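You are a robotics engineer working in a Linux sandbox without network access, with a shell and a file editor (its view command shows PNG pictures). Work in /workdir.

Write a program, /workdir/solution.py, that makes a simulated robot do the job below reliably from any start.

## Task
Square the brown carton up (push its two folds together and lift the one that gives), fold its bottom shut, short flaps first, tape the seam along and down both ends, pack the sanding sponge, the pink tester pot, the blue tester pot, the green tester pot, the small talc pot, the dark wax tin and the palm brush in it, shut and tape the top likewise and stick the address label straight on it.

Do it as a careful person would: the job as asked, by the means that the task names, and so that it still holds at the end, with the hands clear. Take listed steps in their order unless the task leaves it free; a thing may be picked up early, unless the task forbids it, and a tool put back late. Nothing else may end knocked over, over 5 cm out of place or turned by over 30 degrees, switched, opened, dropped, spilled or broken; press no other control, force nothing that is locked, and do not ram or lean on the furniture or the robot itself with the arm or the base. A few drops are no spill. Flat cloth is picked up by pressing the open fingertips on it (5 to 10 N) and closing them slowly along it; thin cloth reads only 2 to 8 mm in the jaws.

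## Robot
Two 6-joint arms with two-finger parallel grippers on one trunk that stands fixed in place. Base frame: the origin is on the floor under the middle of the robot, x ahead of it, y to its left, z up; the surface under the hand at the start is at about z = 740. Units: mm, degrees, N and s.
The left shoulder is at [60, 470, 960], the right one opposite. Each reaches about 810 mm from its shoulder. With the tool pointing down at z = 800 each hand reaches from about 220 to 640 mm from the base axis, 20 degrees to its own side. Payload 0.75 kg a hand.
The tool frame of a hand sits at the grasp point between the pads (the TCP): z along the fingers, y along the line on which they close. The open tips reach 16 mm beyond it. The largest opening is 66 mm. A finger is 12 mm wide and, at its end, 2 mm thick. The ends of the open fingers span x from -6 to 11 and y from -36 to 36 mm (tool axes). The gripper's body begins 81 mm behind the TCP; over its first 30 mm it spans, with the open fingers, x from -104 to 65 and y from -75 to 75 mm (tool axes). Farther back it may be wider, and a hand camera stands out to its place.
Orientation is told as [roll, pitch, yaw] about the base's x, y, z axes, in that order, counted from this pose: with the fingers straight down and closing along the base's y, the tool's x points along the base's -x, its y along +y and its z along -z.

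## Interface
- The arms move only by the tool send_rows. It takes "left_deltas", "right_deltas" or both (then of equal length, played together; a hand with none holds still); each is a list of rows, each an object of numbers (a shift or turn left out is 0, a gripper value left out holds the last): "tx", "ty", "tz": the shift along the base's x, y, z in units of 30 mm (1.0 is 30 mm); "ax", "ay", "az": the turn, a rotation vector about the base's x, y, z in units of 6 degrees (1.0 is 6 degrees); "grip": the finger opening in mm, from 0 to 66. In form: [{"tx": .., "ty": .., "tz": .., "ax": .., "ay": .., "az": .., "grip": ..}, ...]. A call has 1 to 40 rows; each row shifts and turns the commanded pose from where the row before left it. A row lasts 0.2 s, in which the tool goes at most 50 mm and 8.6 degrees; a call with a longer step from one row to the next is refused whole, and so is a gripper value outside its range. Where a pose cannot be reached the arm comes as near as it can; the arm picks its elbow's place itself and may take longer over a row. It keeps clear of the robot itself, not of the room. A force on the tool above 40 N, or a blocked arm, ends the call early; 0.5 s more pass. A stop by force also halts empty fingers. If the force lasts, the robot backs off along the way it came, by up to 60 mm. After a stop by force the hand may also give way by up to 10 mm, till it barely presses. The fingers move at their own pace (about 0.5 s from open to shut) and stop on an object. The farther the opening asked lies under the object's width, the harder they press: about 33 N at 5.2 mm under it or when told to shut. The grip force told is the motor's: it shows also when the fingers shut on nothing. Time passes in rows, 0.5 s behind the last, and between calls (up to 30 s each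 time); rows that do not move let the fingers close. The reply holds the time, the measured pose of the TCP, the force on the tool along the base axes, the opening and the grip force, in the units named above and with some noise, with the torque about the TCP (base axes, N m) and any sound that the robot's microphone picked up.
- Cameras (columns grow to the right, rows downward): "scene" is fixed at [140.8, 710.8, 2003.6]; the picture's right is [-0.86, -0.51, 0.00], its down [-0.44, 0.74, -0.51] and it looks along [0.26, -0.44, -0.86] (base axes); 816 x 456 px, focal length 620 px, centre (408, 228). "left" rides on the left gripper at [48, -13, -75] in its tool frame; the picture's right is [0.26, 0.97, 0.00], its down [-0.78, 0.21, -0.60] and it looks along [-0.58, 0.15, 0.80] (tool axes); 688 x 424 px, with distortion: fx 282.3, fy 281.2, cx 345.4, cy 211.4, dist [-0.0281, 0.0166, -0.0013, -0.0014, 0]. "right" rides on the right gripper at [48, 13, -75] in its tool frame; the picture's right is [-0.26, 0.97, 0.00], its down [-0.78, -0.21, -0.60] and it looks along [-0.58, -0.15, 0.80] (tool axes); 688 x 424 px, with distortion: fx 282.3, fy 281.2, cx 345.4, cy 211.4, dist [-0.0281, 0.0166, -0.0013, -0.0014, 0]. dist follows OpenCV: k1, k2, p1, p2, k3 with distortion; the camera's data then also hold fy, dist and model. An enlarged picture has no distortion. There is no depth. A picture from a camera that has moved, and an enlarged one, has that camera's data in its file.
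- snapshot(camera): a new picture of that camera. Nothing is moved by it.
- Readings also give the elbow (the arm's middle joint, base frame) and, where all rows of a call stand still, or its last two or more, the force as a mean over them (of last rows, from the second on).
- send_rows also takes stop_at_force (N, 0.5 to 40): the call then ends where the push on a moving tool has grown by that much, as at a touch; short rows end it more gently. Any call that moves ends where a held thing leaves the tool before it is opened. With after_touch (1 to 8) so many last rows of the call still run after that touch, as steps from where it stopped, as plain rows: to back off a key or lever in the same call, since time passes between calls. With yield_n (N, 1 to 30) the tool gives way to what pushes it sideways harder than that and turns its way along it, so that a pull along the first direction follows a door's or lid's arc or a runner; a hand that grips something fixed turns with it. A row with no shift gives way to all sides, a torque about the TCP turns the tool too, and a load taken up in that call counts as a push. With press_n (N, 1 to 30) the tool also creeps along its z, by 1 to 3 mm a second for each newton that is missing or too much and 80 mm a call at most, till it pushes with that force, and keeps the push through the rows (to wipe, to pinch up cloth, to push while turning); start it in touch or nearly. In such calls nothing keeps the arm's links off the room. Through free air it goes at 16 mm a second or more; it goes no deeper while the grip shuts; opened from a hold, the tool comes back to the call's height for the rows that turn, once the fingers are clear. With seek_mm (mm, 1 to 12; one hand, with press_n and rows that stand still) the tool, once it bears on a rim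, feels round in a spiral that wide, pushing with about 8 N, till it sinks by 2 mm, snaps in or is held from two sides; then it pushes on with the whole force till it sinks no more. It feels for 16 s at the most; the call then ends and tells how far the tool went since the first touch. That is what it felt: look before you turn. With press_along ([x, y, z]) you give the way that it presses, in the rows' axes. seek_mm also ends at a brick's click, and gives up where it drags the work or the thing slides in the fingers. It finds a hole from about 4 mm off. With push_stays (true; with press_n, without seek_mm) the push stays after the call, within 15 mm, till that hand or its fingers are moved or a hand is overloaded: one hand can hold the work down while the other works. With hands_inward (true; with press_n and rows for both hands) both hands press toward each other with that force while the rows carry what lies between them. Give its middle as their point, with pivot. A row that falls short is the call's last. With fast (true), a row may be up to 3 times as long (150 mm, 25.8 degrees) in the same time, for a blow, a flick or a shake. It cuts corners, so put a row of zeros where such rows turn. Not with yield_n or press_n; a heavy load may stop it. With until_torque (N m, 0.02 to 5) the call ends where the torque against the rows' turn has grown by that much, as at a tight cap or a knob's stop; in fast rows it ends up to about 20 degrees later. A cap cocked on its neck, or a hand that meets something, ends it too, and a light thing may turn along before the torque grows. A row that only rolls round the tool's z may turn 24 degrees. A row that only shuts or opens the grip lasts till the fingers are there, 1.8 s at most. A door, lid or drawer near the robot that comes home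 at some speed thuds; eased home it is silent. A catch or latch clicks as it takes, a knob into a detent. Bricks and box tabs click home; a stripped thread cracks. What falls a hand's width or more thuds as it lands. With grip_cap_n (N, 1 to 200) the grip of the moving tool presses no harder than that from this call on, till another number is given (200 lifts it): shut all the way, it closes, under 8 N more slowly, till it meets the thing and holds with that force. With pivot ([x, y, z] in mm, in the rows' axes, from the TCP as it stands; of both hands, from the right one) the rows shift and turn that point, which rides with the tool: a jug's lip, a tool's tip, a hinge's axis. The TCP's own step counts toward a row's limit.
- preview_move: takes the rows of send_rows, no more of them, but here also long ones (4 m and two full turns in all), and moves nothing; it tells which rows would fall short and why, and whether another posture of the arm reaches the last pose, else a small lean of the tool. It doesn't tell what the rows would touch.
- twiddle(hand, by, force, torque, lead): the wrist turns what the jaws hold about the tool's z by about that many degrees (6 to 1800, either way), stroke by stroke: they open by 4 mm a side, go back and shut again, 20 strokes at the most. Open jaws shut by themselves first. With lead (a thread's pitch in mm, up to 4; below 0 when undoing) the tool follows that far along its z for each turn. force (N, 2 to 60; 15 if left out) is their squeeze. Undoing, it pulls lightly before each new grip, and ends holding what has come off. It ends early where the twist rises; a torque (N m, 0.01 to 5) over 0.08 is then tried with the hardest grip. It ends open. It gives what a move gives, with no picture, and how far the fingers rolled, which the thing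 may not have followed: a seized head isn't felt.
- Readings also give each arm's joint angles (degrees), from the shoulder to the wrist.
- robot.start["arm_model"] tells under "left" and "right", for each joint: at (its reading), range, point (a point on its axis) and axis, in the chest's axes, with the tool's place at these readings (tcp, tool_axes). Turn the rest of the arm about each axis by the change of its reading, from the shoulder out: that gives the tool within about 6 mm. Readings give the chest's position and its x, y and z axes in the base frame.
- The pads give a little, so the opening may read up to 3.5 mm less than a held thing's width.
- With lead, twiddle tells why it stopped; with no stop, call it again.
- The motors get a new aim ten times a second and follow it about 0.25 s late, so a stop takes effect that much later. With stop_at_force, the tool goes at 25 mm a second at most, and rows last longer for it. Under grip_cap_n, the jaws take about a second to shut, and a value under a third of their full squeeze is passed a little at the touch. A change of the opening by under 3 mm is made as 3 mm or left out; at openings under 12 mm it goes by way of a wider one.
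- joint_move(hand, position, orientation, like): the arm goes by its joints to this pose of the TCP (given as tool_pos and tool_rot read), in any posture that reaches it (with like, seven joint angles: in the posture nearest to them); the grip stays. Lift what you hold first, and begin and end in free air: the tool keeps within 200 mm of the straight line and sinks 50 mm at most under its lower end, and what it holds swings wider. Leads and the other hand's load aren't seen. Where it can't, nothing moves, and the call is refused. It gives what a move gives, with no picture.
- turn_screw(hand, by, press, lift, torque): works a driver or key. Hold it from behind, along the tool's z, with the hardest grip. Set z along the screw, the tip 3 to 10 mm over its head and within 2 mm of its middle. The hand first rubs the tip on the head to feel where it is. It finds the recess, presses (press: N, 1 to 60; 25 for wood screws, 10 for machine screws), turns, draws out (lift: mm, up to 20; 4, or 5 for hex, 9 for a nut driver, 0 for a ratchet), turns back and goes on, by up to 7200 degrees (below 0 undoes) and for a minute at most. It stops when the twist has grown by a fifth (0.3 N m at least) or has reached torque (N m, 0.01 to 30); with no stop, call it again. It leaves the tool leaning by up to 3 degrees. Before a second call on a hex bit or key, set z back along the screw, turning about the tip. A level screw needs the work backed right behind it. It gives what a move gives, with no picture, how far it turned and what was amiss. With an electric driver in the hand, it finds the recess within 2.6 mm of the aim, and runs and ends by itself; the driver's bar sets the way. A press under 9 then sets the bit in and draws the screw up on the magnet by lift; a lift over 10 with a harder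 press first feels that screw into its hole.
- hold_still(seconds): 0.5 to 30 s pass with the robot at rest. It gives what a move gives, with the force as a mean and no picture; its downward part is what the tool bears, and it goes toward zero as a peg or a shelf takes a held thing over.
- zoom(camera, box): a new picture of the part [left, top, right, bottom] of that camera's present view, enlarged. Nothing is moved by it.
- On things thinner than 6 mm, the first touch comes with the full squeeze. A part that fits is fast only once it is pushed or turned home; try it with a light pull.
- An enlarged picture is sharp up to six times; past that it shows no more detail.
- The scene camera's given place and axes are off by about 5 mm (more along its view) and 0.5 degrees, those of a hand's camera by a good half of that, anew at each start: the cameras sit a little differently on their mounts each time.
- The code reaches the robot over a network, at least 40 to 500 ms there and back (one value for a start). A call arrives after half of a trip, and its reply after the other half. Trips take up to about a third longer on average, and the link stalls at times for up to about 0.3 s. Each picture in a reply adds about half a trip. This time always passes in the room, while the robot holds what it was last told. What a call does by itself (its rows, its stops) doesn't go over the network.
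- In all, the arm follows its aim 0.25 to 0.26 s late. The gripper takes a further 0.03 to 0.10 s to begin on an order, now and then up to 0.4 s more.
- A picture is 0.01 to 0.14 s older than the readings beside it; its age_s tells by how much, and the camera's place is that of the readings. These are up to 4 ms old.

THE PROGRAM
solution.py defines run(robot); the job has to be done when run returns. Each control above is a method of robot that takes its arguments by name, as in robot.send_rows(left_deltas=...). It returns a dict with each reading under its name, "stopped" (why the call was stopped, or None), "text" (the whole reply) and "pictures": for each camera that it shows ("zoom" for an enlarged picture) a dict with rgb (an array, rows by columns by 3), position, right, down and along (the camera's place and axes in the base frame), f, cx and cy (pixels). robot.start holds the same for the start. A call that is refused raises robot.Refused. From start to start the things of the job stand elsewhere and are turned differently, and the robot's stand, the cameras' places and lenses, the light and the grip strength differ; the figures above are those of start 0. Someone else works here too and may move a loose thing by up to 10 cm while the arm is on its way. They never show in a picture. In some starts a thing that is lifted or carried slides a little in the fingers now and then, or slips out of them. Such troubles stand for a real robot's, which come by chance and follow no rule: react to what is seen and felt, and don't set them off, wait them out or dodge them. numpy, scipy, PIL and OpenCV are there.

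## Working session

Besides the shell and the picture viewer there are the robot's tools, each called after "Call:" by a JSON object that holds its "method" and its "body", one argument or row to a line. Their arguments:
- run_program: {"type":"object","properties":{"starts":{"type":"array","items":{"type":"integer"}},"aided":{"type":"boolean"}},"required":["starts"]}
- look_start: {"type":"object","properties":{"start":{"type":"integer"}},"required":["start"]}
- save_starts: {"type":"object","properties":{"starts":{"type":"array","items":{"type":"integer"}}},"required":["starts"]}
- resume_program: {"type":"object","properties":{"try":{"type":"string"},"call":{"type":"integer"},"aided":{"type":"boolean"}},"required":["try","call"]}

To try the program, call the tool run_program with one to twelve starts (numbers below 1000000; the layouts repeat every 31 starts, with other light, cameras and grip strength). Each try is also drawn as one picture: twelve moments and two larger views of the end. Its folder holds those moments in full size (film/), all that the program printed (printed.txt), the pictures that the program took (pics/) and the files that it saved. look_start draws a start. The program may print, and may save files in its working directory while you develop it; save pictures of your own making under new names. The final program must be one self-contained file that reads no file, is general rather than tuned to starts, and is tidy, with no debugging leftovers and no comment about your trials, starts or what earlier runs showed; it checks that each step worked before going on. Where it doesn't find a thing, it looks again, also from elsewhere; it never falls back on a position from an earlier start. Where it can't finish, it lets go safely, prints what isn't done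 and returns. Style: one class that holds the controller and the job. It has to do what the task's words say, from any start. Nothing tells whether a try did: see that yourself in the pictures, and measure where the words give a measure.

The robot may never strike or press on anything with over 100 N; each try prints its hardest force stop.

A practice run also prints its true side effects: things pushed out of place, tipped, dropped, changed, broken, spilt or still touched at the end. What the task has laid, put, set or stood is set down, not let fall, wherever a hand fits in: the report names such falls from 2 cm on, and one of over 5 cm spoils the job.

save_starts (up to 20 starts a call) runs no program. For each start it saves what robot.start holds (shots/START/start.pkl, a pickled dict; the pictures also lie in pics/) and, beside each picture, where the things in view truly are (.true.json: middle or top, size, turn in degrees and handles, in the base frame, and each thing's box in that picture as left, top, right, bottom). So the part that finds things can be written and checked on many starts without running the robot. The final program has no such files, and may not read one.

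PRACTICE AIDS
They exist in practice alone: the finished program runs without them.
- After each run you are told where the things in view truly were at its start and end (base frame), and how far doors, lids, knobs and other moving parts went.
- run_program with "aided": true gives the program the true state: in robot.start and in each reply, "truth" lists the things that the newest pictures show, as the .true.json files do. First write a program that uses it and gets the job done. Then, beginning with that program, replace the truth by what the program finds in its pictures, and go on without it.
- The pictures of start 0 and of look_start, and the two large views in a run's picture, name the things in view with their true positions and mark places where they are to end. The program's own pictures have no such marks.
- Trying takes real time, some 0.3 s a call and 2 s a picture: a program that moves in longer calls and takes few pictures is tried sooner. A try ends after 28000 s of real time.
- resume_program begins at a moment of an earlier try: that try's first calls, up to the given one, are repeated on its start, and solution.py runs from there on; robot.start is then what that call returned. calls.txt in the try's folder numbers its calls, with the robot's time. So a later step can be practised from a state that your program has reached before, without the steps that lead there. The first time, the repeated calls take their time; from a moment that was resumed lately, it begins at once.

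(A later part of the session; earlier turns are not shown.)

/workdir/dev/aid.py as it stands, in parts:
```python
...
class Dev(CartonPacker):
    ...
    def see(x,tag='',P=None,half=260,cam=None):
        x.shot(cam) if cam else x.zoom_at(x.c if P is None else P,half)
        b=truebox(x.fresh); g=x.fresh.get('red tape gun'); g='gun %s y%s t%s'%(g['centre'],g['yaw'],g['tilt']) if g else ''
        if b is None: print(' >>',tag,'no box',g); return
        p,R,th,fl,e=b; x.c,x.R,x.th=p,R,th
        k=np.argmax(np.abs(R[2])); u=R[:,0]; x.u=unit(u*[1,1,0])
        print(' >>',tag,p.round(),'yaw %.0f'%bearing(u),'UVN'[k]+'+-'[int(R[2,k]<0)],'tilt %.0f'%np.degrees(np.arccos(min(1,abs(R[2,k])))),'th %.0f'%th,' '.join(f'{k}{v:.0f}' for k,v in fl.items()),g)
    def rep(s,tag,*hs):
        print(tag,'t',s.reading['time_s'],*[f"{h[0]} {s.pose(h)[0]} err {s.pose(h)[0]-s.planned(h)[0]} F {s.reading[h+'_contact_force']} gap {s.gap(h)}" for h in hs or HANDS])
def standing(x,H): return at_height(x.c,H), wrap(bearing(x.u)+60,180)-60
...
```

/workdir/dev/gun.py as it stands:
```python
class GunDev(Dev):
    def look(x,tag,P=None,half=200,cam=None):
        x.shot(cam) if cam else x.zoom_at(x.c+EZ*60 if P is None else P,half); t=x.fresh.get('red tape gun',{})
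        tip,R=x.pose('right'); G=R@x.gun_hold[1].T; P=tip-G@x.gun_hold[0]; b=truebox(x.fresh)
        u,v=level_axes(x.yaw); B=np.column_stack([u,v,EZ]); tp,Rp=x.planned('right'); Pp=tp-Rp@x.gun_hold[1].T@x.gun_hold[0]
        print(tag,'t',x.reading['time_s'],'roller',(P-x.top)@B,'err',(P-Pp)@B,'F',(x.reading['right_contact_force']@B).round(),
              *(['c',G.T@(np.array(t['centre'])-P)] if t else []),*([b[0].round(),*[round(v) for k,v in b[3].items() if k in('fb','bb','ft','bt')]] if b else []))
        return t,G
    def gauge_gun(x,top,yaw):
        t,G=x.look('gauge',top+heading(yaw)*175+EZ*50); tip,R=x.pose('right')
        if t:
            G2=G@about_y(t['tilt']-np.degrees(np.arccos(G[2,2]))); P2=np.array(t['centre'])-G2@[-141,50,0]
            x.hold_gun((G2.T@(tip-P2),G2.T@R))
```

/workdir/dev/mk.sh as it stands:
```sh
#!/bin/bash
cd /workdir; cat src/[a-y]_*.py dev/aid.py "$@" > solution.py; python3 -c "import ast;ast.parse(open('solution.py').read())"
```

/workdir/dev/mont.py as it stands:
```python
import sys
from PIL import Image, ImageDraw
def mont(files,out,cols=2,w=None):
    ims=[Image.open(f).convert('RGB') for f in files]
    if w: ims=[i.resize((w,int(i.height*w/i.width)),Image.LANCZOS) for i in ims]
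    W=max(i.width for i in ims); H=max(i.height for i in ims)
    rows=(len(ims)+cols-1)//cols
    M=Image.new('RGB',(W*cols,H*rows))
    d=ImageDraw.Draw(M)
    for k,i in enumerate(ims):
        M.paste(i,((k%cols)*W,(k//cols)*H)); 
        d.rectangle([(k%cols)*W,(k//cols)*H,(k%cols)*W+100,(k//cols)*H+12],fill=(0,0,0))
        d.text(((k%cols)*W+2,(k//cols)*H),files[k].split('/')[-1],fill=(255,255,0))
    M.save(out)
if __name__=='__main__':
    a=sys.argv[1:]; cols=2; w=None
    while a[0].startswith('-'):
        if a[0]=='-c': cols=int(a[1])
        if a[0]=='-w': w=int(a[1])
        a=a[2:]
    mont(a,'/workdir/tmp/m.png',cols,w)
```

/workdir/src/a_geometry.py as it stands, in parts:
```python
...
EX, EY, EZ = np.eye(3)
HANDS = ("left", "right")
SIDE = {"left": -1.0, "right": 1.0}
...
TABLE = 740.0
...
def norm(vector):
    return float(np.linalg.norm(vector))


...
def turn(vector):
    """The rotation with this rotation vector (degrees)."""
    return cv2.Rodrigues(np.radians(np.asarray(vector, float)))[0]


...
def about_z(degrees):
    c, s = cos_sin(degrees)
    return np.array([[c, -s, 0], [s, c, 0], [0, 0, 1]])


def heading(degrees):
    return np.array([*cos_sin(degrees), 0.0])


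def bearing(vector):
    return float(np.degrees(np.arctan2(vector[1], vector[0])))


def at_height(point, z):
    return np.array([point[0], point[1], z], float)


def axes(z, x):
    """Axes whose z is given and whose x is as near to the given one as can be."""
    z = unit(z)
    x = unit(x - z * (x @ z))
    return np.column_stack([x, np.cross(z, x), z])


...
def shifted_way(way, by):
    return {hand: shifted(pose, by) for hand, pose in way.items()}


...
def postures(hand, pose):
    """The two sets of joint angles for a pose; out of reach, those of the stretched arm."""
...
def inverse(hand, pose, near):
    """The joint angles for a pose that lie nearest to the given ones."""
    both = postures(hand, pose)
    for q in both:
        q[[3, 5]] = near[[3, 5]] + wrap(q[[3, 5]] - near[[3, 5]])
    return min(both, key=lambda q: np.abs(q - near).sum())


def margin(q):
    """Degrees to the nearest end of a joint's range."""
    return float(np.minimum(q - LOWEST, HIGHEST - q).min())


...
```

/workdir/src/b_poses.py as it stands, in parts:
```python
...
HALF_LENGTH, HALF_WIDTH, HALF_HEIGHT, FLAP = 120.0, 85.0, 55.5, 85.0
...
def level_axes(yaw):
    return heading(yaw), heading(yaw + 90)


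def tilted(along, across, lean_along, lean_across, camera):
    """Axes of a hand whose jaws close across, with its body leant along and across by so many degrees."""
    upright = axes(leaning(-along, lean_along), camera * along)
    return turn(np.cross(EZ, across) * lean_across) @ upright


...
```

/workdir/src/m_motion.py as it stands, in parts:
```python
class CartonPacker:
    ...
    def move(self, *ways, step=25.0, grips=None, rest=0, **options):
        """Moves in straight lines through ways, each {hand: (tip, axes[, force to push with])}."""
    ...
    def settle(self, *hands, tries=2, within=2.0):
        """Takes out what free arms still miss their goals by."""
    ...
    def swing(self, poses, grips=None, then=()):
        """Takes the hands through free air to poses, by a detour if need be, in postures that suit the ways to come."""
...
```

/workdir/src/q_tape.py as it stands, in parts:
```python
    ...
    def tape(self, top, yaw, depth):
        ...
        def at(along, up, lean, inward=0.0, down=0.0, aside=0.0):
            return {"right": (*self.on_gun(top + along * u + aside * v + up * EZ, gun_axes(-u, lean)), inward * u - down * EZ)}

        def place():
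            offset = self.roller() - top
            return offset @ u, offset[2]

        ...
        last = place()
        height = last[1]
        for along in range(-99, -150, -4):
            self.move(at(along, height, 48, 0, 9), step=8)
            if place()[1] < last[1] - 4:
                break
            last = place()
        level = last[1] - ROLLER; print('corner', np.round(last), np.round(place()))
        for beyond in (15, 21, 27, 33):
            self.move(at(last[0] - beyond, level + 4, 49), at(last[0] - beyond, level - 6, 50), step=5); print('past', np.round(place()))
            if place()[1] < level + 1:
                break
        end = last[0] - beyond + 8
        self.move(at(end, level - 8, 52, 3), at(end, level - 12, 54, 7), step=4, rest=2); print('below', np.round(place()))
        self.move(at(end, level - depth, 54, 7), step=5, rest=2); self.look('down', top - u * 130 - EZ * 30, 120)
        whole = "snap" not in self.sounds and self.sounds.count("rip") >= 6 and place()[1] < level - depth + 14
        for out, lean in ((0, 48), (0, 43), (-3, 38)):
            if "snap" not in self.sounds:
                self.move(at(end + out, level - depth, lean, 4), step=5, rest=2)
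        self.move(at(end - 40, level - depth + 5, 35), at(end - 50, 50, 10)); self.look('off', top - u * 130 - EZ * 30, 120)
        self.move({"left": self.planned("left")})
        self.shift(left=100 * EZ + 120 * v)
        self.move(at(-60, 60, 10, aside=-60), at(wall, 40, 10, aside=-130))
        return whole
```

View /workdir/tmp/m.png

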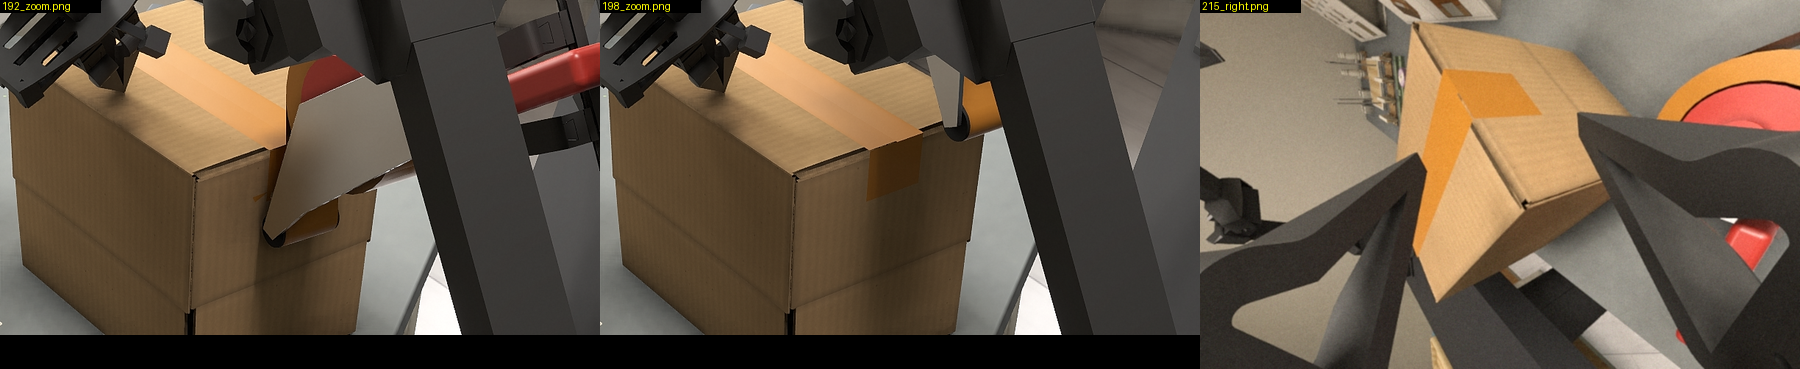

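```bash
cd /workdir; python3 - <<'EOF'
s=open('src/q_tape.py').read()
a=s.index("        for beyond in (15, 21, 27, 33):"); b=s.index("        self.move(at(end, level - 8, 52, 3)")
s=s[:a]+'''        for beyond in (15, 21, 27):
            if place()[1] < last[1] - 9 and place()[0] < last[0] - 12:
                break
            self.move(at(last[0] - beyond, level + 4, 49), at(last[0] - beyond, level - 10, 50), step=5); print('past', np.round(place()))
        end = last[0] - 8
'''+s[b:]
s=s.replace("""        self.move(at(end, level - depth, 54, 7), step=5, rest=2); self.look(""","""        self.move(at(end, level - depth, 54, 7), step=5, rest=2)
        lowest = level - depth - np.clip(place()[1] - level + depth, 0, 12)
        self.move(at(end, lowest, 54, 7), step=5, rest=1); self.look(""")
s=s.replace("self.move(at(end + out, level - depth, lean, 4), step=5, rest=2)","self.move(at(end + out, lowest, lean, 4), step=5, rest=2)")
open('src/q_tape.py','w').write(s)
EOF
cat > src/r_turn.py <<'EOF'

    # ---- Turning over ----

    def slide(self, top, yaw, spot, new_yaw):
        """Slides and turns the shut carton with a finger of each hand on its top."""
        def press(share, up=0.0, force=0.0):
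            u, v = level_axes(yaw + (new_yaw - yaw) * share)
            middle = top + (spot - top) * share + up * EZ
            return {hand: (middle + SIDE[hand] * (65 * u - 40 * v), tilted(SIDE[hand] * u, v, 25, 0, -SIDE[hand]), -force * EZ) for hand in HANDS}

        self.swing(press(0, 50), dict.fromkeys(HANDS, 0))
        self.move(press(0), press(0, 0, 10), step=10, rest=1)
        self.move(*(press(share, 0, 10) for share in np.linspace(0.2, 1.06, 6)), step=12, rest=1)
        self.move(press(1), press(1, 60), step=15)

    def turn_over(self, top, yaw, spot):
        """Takes the carton between both hands, rolls it over about them and sets it on its bottom."""
        def pinch(middle, turned, roll, tilt, force=0.0, off=0.0):
            u, v = level_axes(turned)
            poses = {}
            for hand in HANDS:
                inward = -SIDE[hand] * u
                frame = turn(np.cross(EZ, inward) * tilt) @ turn(u * roll) @ axes(inward, EZ)
                poses[hand] = (middle - inward * (HALF_LENGTH + 3 + off), frame, inward * force)
            return poses

        low, high, down = top - 68 * EZ, at_height(spot, 925), at_height(spot, TABLE + 70)
        self.swing(shifted_way(pinch(low, yaw, 0, 40, off=40), 50 * EZ), dict.fromkeys(HANDS, 66))
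        self.move(pinch(low, yaw, 0, 35, off=20))
        self.settle(*HANDS)
        self.move(pinch(low, yaw, 0, 35), pinch(low, yaw, 0, 35, 13), step=6, rest=2); self.see('pinched'); self.rep('')
        self.move(pinch(low + 25 * EZ, yaw, 0, 30, 13), pinch(high, -90, 0, 0, 13), step=10); self.see('up'); self.rep('')
        self.move(*(pinch(high, -90, roll, 0, 13) for roll in (45, 90)), step=15); self.see('90')
        self.move(*(pinch(high, -90, roll, 0, 13) for roll in (135, 180)), step=15); self.see('180'); self.rep('')
        self.move(pinch(high - 50 * EZ, -90, 180, 30, 13), pinch(down + 10 * EZ, -90, 180, 35, 13), step=10); self.see('low'); self.rep('')
        self.move(pinch(down - 12 * EZ, -90, 180, 35, 13), pinch(down - 12 * EZ, -90, 180, 35), step=5); self.see('down')
        self.move(pinch(down, -90, 180, 35, off=25), shifted_way(pinch(down, -90, 180, 45, off=50), 120 * EZ), step=15)
EOF
cat > tmp/u.py <<'EOF'
exec(open('src/a_geometry.py').read()); exec(open('src/b_poses.py').read())
np.set_printoptions(precision=0,suppress=True)
for sg in (1,-1):
  for h in HANDS:
    q=None
    for z,roll,tilt in ((872,0,35),(925,0,0),(925,45,0),(925,90,0),(925,135,0),(925,180,0),(810,180,35)):
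        u=-EY; inward=-SIDE[h]*u; fr=turn(np.cross(EZ,inward)*tilt)@turn(u*roll*sg)@axes(inward,EZ); p=(np.array([380,0,z])-inward*123,fr)
        q=postures(h,p)[0] if q is None else inverse(h,p,q); print(sg,h,z,roll,tilt,q,round(margin(q)),fr[:,2].round(2)*100)
EOF
python3 tmp/u.py
```

```text
1 left 872 0 35 [ 28.  21. 117.  82.  47.  54.] 49 [  0. -82. -57.]
1 left 925 0 0 [ 22.  30. 121. 110.  80.  27.] 40 [   0. -100.    0.]
1 left 925 45 0 [ 22.  30. 121. 110.  80. -18.] 40 [   0. -100.    0.]
1 left 925 90 0 [ 22.  30. 121. 110.  80. -63.] 40 [   0. -100.    0.]
1 left 925 135 0 [  22.   30.  121.  110.   80. -108.] 40 [   0. -100.    0.]
1 left 925 180 0 [  22.   30.  121.  110.   80. -153.] 22 [   0. -100.    0.]
1 left 810 180 35 [  28.   30.  118.   92.   46. -140.] 35 [  0. -82. -57.]
1 right 872 0 35 [ 28.  21. 117.  82.  47.  54.] 49 [  0.  82. -57.]
1 right 925 0 0 [ 22.  30. 121. 110.  80.  27.] 40 [  0. 100.   0.]
1 right 925 45 0 [ 22.  30. 121. 110.  80. -18.] 40 [  0. 100.   0.]
1 right 925 90 0 [ 22.  30. 121. 110.  80. -63.] 40 [  0. 100.   0.]
1 right 925 135 0 [  22.   30.  121.  110.   80. -108.] 40 [  0. 100.   0.]
1 right 925 180 0 [  22.   30.  121.  110.   80. -153.] 22 [  0. 100.   0.]
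1 right 810 180 35 [  28.   30.  118.   92.   46. -140.] 35 [  0.  82. -57.]
-1 left 872 0 35 [ 28.  21. 117.  82.  47.  54.] 49 [  0. -82. -57.]
-1 left 925 0 0 [ 22.  30. 121. 110.  80.  27.] 40 [   0. -100.    0.]
-1 left 925 45 0 [ 22.  30. 121. 110.  80.  72.] 40 [   0. -100.    0.]
-1 left 925 90 0 [ 22.  30. 121. 110.  80. 117.] 40 [   0. -100.    0.]
-1 left 925 135 0 [ 22.  30. 121. 110.  80. 162.] 13 [   0. -100.    0.]
-1 left 925 180 0 [ 22.  30. 121. 110.  80. 207.] -32 [   0. -100.    0.]
-1 left 810 180 35 [ 28.  30. 118.  92.  46. 220.] -45 [  0. -82. -57.]
-1 right 872 0 35 [ 28.  21. 117.  82.  47.  54.] 49 [  0.  82. -57.]
-1 right 925 0 0 [ 22.  30. 121. 110.  80.  27.] 40 [  0. 100.   0.]
-1 right 925 45 0 [ 22.  30. 121. 110.  80.  72.] 40 [  0. 100.   0.]
-1 right 925 90 0 [ 22.  30. 121. 110.  80. 117.] 40 [  0. 100.   0.]
-1 right 925 135 0 [ 22.  30. 121. 110.  80. 162.] 13 [  0. 100.   0.]
-1 right 925 180 0 [ 22.  30. 121. 110.  80. 207.] -32 [  0. 100.   0.]
-1 right 810 180 35 [ 28.  30. 118.  92.  46. 220.] -45 [  0.  82. -57.]
```

```bash
cd /workdir; cat > dev/e.py <<'EOF'
def run(robot):
    x=GunDev(robot,900); x.see('start'); top,yaw=standing(x,940.)
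    x.blocks['carton']=(at_height(top,840),about_z(yaw),np.array([125,90,100.]))
    x.slide(top,yaw,np.array([380,10,940.]),-90); x.see('slid'); top,yaw=standing(x,940.)
    x.blocks['carton']=(at_height(top,840),about_z(yaw),np.array([125,90,100.]))
    x.turn_over(top,yaw,np.array([380,20,0.])); x.see('end')
EOF
dev/mk.sh dev/gun.py dev/e.py
```

```text
(no output)
```

Call:
{"method": "resume_program", "body": {
  "try": "062_start9",
  "call": 172,
  "aided": true
}}

```text
start 9: the program ran to its end; ended at 372 s after 28 calls; force stops 2, the hardest at 43 N; side effects: none; picture: runs/063_start9/film.png
truly, at the start (base frame, mm): brown carton middle [427.0, 141.0, 742.0], turned -87.0 degrees; sanding sponge middle [427.0, 377.0, 752.0], turned 69.0 degrees; brown carton inside top [377.0, 139.0, 828.0], turned -87.0 degrees; pink tester pot middle [332.0, 340.0, 762.0], turned -96.0 degrees; blue tester pot middle [435.0, 478.0, 762.0], turned 137.0 degrees; green tester pot middle [331.0, 558.0, 762.0], turned 155.0 degrees; small talc pot middle [517.0, 519.0, 762.0], turned -69.0 degrees; dark wax tin middle [302.0, 414.0, 753.0], turned -56.0 degrees; palm brush middle [270.0, 278.0, 761.0], turned 70.0 degrees; address label middle [518.0, -369.0, 815.0], turned -87.0 degrees; brown carton back bottom flap middle [337.0, -34.0, 752.0], turned to 0.0 degrees (shut 90.0, open 0.0); brown carton front bottom flap middle [328.0, 136.0, 742.0], turned to 0.0 degrees (shut 90.0, open 0.0); brown carton left bottom flap middle [330.0, 171.0, 749.0], turned to 0.0 degrees (shut 90.0, open 0.0); brown carton back wall middle [436.0, -28.0, 752.0], turned to 178.0 degrees (shut 90.0, open 0.0); brown carton left wall middle [425.0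, 176.0, 749.0], turned to 2.0 degrees (shut 90.0, open 0.0); brown carton back top flap middle [534.0, -23.0, 752.0], turned to 0.0 degrees (shut 90.0, open 0.0)
truly, at the end (base frame, mm): brown carton middle [537.0, 25.0, 797.0], turned -83.0 degrees; sanding sponge middle [429.0, 385.0, 752.0], turned 67.0 degrees; pink tester pot middle [332.0, 340.0, 762.0], turned -96.0 degrees; blue tester pot middle [435.0, 478.0, 762.0], turned 137.0 degrees; green tester pot middle [331.0, 558.0, 762.0], turned 155.0 degrees; small talc pot middle [517.0, 519.0, 762.0], turned -69.0 degrees; dark wax tin middle [302.0, 414.0, 753.0], turned -56.0 degrees; palm brush middle [270.0, 278.0, 761.0], turned 70.0 degrees; brown carton left top flap middle [436.0, 133.0, 892.0], turned to 1.5 degrees (shut 90.0, open 0.0); brown carton right top flap middle [466.0, -106.0, 892.0], turned to 1.5 degrees (shut 90.0, open 0.0); brown carton left wall middle [436.0, 134.0, 797.0], turned to 89.5 degrees (shut 90.0, open 0.0); brown carton back top flap middle [368.0, 3.0, 896.0], turned to 4.8 degrees (shut 90.0, open 0.0); brown carton right wall middle [466.0, -107.0, 797.0], turned to 89.5 degrees (shut 90.0, open 0.0); brown carton back wall middle [365.0, 2.0, 797.0], turned to 90.5 degrees (shut 90.0, open 0.0); red tape gun middle [476.0, -230.0, 769.0], turned 1.0 degrees; brown carton left bottom flap middle [441.0, 92.0, 746.0], turned to 89.9 degrees (shut 90.0, open 0.0)
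truly, parts that move: brown carton back bottom flap turns from 90 (shut) to 0 (open) degrees: 0 at the start, 0 to 90.4 on the way, 90.2 at the end; brown carton front bottom flap turns from 90 (shut) to 0 (open) degrees: 0 at the start, 0 to 90.3 on the way, 90.2 at the end; brown carton left bottom flap turns from 90 (shut) to 0 (open) degrees: 0 at the start, 0 to 92.5 on the way, 89.9 at the end; brown carton back wall turns from 90 (shut) to 0 (open) degrees: 178 at the start, 90.5 to 178 on the way, 90.5 at the end; brown carton left wall turns from 90 (shut) to 0 (open) degrees: 2 at the start, 2 to 89.5 on the way, 89.5 at the end; brown carton back top flap turns from 90 (shut) to 0 (open) degrees: 0 at the start, 0 to 4.8 on the way, 4.8 at the end; brown carton right bottom flap turns from 90 (shut) to 0 (open) degrees: 90.4 at the start, 89.9 to 91.2 on the way, 89.9 at the end; brown carton right wall turns from 90 (shut) to 0 (open) degrees: 89.3 at the start, 89.3 to 89.5 on the way, 89.5 at the end
 >> start [427. -31. 881.] yaw -33 V- tilt 0 th 89 fb90 bb90 rb91 gun [476.0, -230.0, 769.0] y1.0 t0
  !! limit right [ 33.9  54.4  17.   25.8 116.4  77.1]
 >> slid [398.  -6. 881.] yaw -61 V- tilt 0 th 89 fb90 bb90 lb92 rb91 
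 >> pinched [406. -18. 881.] yaw -63 V- tilt 0 th 89 lb92 lt0 rb91 rt1 gun [476.0, -230.0, 769.0] y1.0 t0
 t 348.6 l [344.9 107.9 870.2] err [ 5.6  5.6 -1.8] F [-13.1, 20.1, 0.9] gap 65.6 r [ 470.2 -127.5  865.2] err [ 12.6 -14.   -6.8] F [12.2, -14.5, -3.5] gap 65.9
 >> up [369.  15. 901.] yaw -90 V- tilt 1 th 89 bb90 lb92 lt0 rb90 rt1 
 t 352.3 l [388.7 151.1 925.5] err [8.7 8.1 0.5] F [-5.4, 16.0, 3.3] gap 65.5 r [ 389.2 -108.3  924.3] err [ 9.2 -5.3 -0.7] F [7.3, -13.2, -9.0] gap 65.9
 >> 90 [397.  20. 912.] yaw -84 N+ tilt 15 th 89 bb90 lb91 lt0 rb90 rt1 
 >> 180 [402.  26. 947.] yaw -86 V+ tilt 17 th 89 fb90 bb90 lb90 lt0 rb90 rt1 
 t 362.2 l [404.6 163.1 922.4] err [24.6 20.1 -2.6] F [2.2, 20.1, -1.7] gap 66.0 r [ 374.7 -102.   931.1] err [-5.3  1.   6.1] F [-2.2, -17.8, -1.7] gap 66.0
  !! stopped 366.2 stopped in row 14 (left hand): the force on the tool passed its limit at 43 N (the readings are from after the
 >> low [449.  14. 798.] yaw -83 V+ tilt 0 th 90 bt5 lb90 lt2 rb90 rt2 
 t 366.2 l [397.5 147.3 849.2] err [0. 0. 0.] F [-0.1, 2.2, 3.5] gap 65.2 r [ 405.2 -113.5  842.6] err [0. 0. 0.] F [-0.5, -0.9, 2.2] gap 66.0
  !! stopped 368.7 stopped in row 9 (left hand): the force on the tool passed its limit at 40 N (the readings are from after the 
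 >> down [451.  14. 798.] yaw -83 V+ tilt 0 th 90 bt5 lb90 lt2 rb90 rt2 
 >> end [451.  14. 797.] yaw -83 V+ tilt 0 th 90 bt5 lb90 lt2 rt2 gun [476.0, -230.0, 769.0] y1.0 t0
```

```bash
cd /workdir; python3 dev/mont.py -c 3 -w 600 $(ls runs/063_start9/pics/*zoom.png | tail -9); tail -2 runs/063_start9/calls.txt
```

```text
199 372.1 s send_rows
200 372.3 s zoom
```

View /workdir/tmp/m.png

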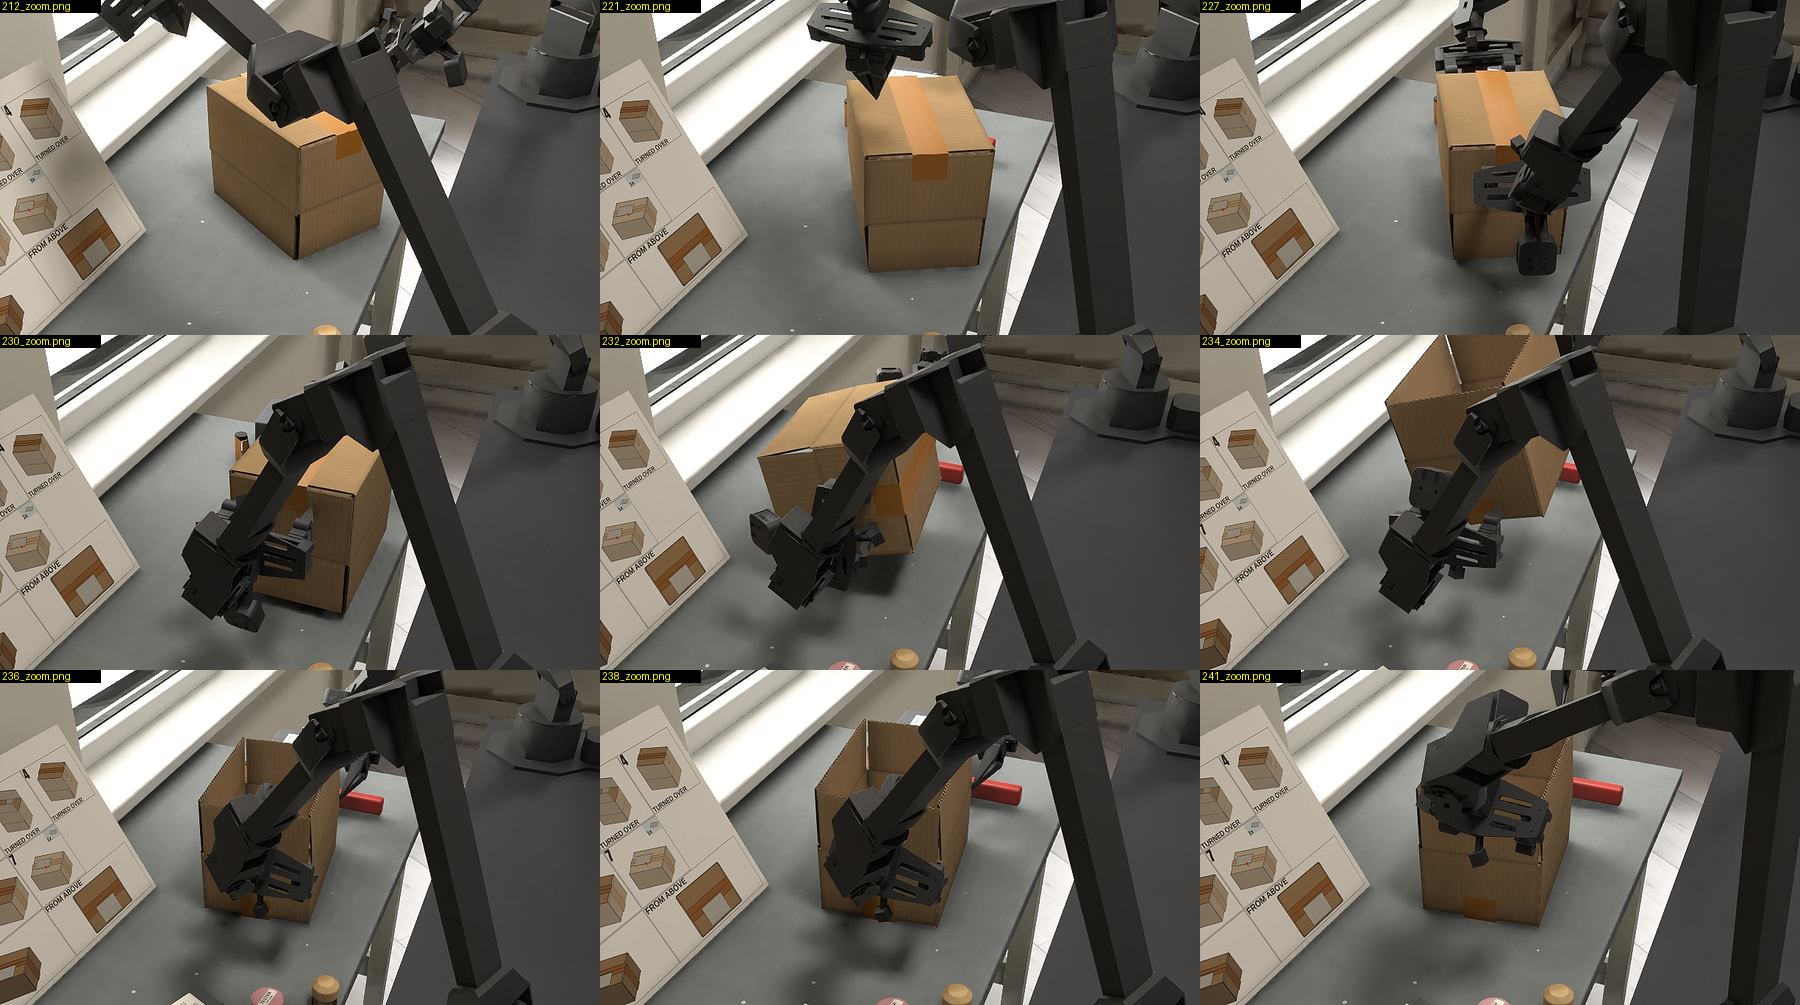

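```bash
cd /workdir; cat > src/r_turn.py <<'EOF'

    # ---- Turning over ----

    def turn_over(self, top, yaw, spot):
        """Takes two opposite corners between the open fingers, rolls the carton over and sets it on its bottom."""
        corner = np.array([HALF_LENGTH + 3, HALF_WIDTH + 3])
        slant = bearing(corner)

        def pinch(middle, turned, roll, tilt, force=0.0, off=0.0):
            line = heading(turned)
            poses = {}
            for hand in HANDS:
                inward = -SIDE[hand] * line
                frame = turn(np.cross(EZ, inward) * tilt) @ turn(line * roll) @ axes(inward, EZ)
                poses[hand] = (middle - inward * (norm(corner) - 22 + off), frame, inward * force)
            return poses

        def log(t): self.see(t); self.rep('')
        low, high, down = top - 72 * EZ, at_height(spot, 950), at_height(spot, TABLE + 72)
        first, last = yaw - slant, -90 + slant
        self.swing(shifted_way(pinch(low, first, 0, 35, off=65), 30 * EZ), dict.fromkeys(HANDS, 50))
        self.move(pinch(low, first, 0, 25, off=45))
        self.settle(*HANDS)
        self.move(pinch(low, first, 0, 25), pinch(low, first, 0, 25, 14), step=6, rest=2); log('pinched')
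        self.move(pinch(low + 25 * EZ, first, 0, 25, 14), step=10); log('25')
        self.move(pinch(high, -80, 0, 0, 14), step=10); log('up')
        self.move(*(pinch(high, -80, roll, 0, 14) for roll in (45, 90)), step=15); log('90')
        self.move(*(pinch(high, -80, roll, 0, 14) for roll in (135, 180)), step=15); log('180')
        self.move(pinch(high - 50 * EZ, last, 180, 25, 14), step=10); log('mid')
        self.move(pinch(down + 20 * EZ, last, 180, 30, 14), step=10); log('low')
        self.move(pinch(down - 5 * EZ, last, 180, 30, 10), pinch(down - 5 * EZ, last, 180, 30), step=5); log('down')
        self.move(pinch(down, last, 180, 30, off=45), shifted_way(pinch(down, last, 180, 45, off=80), 120 * EZ), step=15)
EOF
cat > dev/e.py <<'EOF'
def run(robot):
    x=GunDev(robot,900); x.see('start'); top,yaw=standing(x,940.)
    x.blocks['carton']=(at_height(top,840),about_z(yaw),np.array([125,90,100.]))
    x.turn_over(top,yaw,np.array([380,20,0.])); x.see('end')
EOF
dev/mk.sh dev/gun.py dev/e.py
```

```text
(no output)
```

Call:
{"method": "resume_program", "body": {
  "try": "062_start9",
  "call": 172,
  "aided": true
}}

```text
start 9: the program ran to its end; ended at 358 s after 24 calls; force stops 1, the hardest at 40 N; side effects: none; picture: runs/064_start9/film.png
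truly, at the start (base frame, mm): brown carton middle [427.0, 141.0, 742.0], turned -87.0 degrees; sanding sponge middle [427.0, 377.0, 752.0], turned 69.0 degrees; brown carton inside top [377.0, 139.0, 828.0], turned -87.0 degrees; pink tester pot middle [332.0, 340.0, 762.0], turned -96.0 degrees; blue tester pot middle [435.0, 478.0, 762.0], turned 137.0 degrees; green tester pot middle [331.0, 558.0, 762.0], turned 155.0 degrees; small talc pot middle [517.0, 519.0, 762.0], turned -69.0 degrees; dark wax tin middle [302.0, 414.0, 753.0], turned -56.0 degrees; palm brush middle [270.0, 278.0, 761.0], turned 70.0 degrees; address label middle [518.0, -369.0, 815.0], turned -87.0 degrees; brown carton back bottom flap middle [337.0, -34.0, 752.0], turned to 0.0 degrees (shut 90.0, open 0.0); brown carton front bottom flap middle [328.0, 136.0, 742.0], turned to 0.0 degrees (shut 90.0, open 0.0); brown carton left bottom flap middle [330.0, 171.0, 749.0], turned to 0.0 degrees (shut 90.0, open 0.0); brown carton back wall middle [436.0, -28.0, 752.0], turned to 178.0 degrees (shut 90.0, open 0.0); brown carton left wall middle [425.0, 176.0, 749.0], turned to 2.0 degrees (shut 90.0, open 0.0); brown carton back top flap middle [534.0, -23.0, 752.0], turned to 0.0 degrees (shut 90.0, open 0.0)
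truly, at the end (base frame, mm): brown carton middle [450.0, 32.0, 797.0], turned -83.0 degrees; sanding sponge middle [429.0, 385.0, 752.0], turned 67.0 degrees; pink tester pot middle [332.0, 340.0, 762.0], turned -96.0 degrees; blue tester pot middle [435.0, 478.0, 762.0], turned 137.0 degrees; green tester pot middle [331.0, 558.0, 762.0], turned 155.0 degrees; small talc pot middle [517.0, 519.0, 762.0], turned -69.0 degrees; dark wax tin middle [302.0, 414.0, 753.0], turned -56.0 degrees; palm brush middle [270.0, 278.0, 761.0], turned 70.0 degrees; address label middle [518.0, -369.0, 815.0], turned -87.0 degrees; brown carton left top flap middle [350.0, 138.0, 892.0], turned to 1.2 degrees (shut 90.0, open 0.0); brown carton right top flap middle [379.0, -102.0, 892.0], turned to 1.4 degrees (shut 90.0, open 0.0); brown carton left wall middle [350.0, 139.0, 797.0], turned to 87.7 degrees (shut 90.0, open 0.0); brown carton front top flap middle [449.0, 32.0, 896.0], turned to 1.3 degrees (shut 90.0, open 0.0); brown carton right wall middle [379.0, -103.0, 797.0], turned to 87.7 degrees (shut 90.0, open 0.0); brown carton back top flap middle [280.0, 5.0, 896.0], turned to 1.3 degrees (shut 90.0, open 0.0); red tape gun middle [477.0, -233.0, 769.0], turned -1.0 degrees
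truly, parts that move: brown carton back bottom flap turns from 90 (shut) to 0 (open) degrees: 0 at the start, 0 to 90.3 on the way, 90.3 at the end; brown carton front bottom flap turns from 90 (shut) to 0 (open) degrees: 0 at the start, 0 to 90.2 on the way, 90.2 at the end; brown carton left bottom flap turns from 90 (shut) to 0 (open) degrees: 0 at the start, 0 to 92.5 on the way, 89.9 at the end; brown carton back wall turns from 90 (shut) to 0 (open) degrees: 178 at the start, 90.7 to 178 on the way, 92.3 at the end; brown carton left wall turns from 90 (shut) to 0 (open) degrees: 2 at the start, 2 to 89.3 on the way, 87.7 at the end; brown carton back top flap turns from 90 (shut) to 0 (open) degrees: 0 at the start, 0 to 1.4 on the way, 1.3 at the end; brown carton front top flap turns from 90 (shut) to 0 (open) degrees: 2.1 at the start, 0.9 to 2.1 on the way, 1.3 at the end; brown carton right bottom flap turns from 90 (shut) to 0 (open) degrees: 91.2 at the start, 89.9 to 91.2 on the way, 89.9 at the end
d [423. -43. 881.] yaw -30 V- tilt 0 th 89 lb92 rb91 rt1 
 t 331.2 l [379.7  88.3 868.1] err [-0.2 -0.7  0.1] F [-7.8, 15.9, 4.5] gap 51.4 r [ 481.5 -158.5  864.5] err [ 8.  -6.7 -3.5] F [18.1, -11.8, -5.3] gap 49.1
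 >> 25 [422. -43. 904.] yaw -29 V- tilt 1 th 89 lb92 rb91 rt1 
 t 332.7 l [377.6  87.8 889.8] err [-2.2 -1.3 -3.2] F [-5.5, 12.1, -9.2] gap 51.1 r [ 480.  -158.   888.5] err [ 6.5 -6.2 -4.5] F [12.0, -11.5, -6.9] gap 48.7
  !! stopped 335.7 stopped in row 5 (left hand): the held thing left the tool; the commanded pose is now the measured one
 >> up [394. -23. 929.] yaw -28 V- tilt 2 th 89 lb92 rb90 rt1 
 t 335.7 l [354.2 105.7 916.3] err [0. 0. 0.] F [0.1, 0.3, -0.2] gap 49.9 r [ 451.6 -136.6  915.7] err [0. 0. 0.] F [-1.5, -1.2, -0.9] gap 49.2
 >> 90 [368.   3. 951.] yaw -70 N+ tilt 38 th 89 lb91 lt-0 rb90 rt1 
 t 340.6 l [353.5 145.1 948.1] err [-4.1 -2.2 -1.9] F [-7.2, 17.6, -2.7] gap 50.6 r [ 415.8 -114.7  953.2] err [13.3 -7.4  3.2] F [9.4, -14.1, -1.1] gap 49.6
 >> 180 [388.  11. 942.] yaw -113 V+ tilt 3 th 88 lb90 lt-0 rb90 rt1 
 t 345.5 l [371.5 156.9 947.8] err [14.   9.7 -2.2] F [-1.0, 19.3, -5.0] gap 50.0 r [ 410.4 -115.7  949.9] err [ 7.9 -8.4 -0.1] F [2.3, -19.0, -1.0] gap 49.3
  !! limit left [  54.8    4.5  146.8  180.6   36.3 -180.3]
  !! stopped 348.2 stopped in row 9 (right hand): the arm was blocked (hand on something outside); the commanded pose is now the 
 >> mid [379.   7. 798.] yaw -95 V+ tilt 0 th 88 ft1 bt1 lt2 rt2 gun [477.0, -233.0, 769.0] y-1.0 t0
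 t 348.2 l [331.  136.9 918. ] err [0. 0. 0.] F [-1.9, 1.7, 2.5] gap 50.0 r [ 456.7 -102.6  888.4] err [0. 0. 0.] F [12.8, 5.0, -5.3] gap 49.0
  !! limit left [  54.8   17.9  145.3  180.5   43.2 -180.2]
  !! stopped 351.4 stopped in row 10 (left hand): the force on the tool passed its limit at 40 N (the readings are from after the
 >> low [386.   5. 798.] yaw -82 V+ tilt 0 th 88 ft1 bt1 lb90 lt1 rt2 
 t 351.4 l [314.7 125.2 841.5] err [0. 0. 0.] F [-1.4, 0.8, 0.4] gap 50.6 r [466.9 -94.9 855. ] err [0. 0. 0.] F [4.8, -0.2, -0.1] gap 49.0
  !! limit left [  54.8   24.2  144.6  180.4   48.8 -180.1]
 >> down [385.   6. 797.] yaw -80 V+ tilt 0 th 88 ft1 lb90 lt1 rt2 
 t 354.3 l [310.4 125.7 817.9] err [ 5.6  0.6 10.9] F [-5.4, 9.5, 6.5] gap 50.6 r [468.  -90.2 842.6] err [12.8 -5.1 35.6] F [-6.0, -19.9, 22.0] gap 50.0
  !! limit left [  54.9  -14.7  150.9  184.6    4.5 -184.2]
 >> end [364.  18. 797.] yaw -83 V+ tilt 0 th 88 ft1 bt1 lt1 rt1 gun [477.0, -233.0, 769.0] y-1.0 t0
```

```bash
cd /workdir; python3 dev/mont.py -c 3 -w 600 $(ls runs/064_start9/pics/*zoom.png | tail -9); tail -2 runs/064_start9/calls.txt
```

```text
195 357.9 s send_rows
196 358.1 s zoom
```

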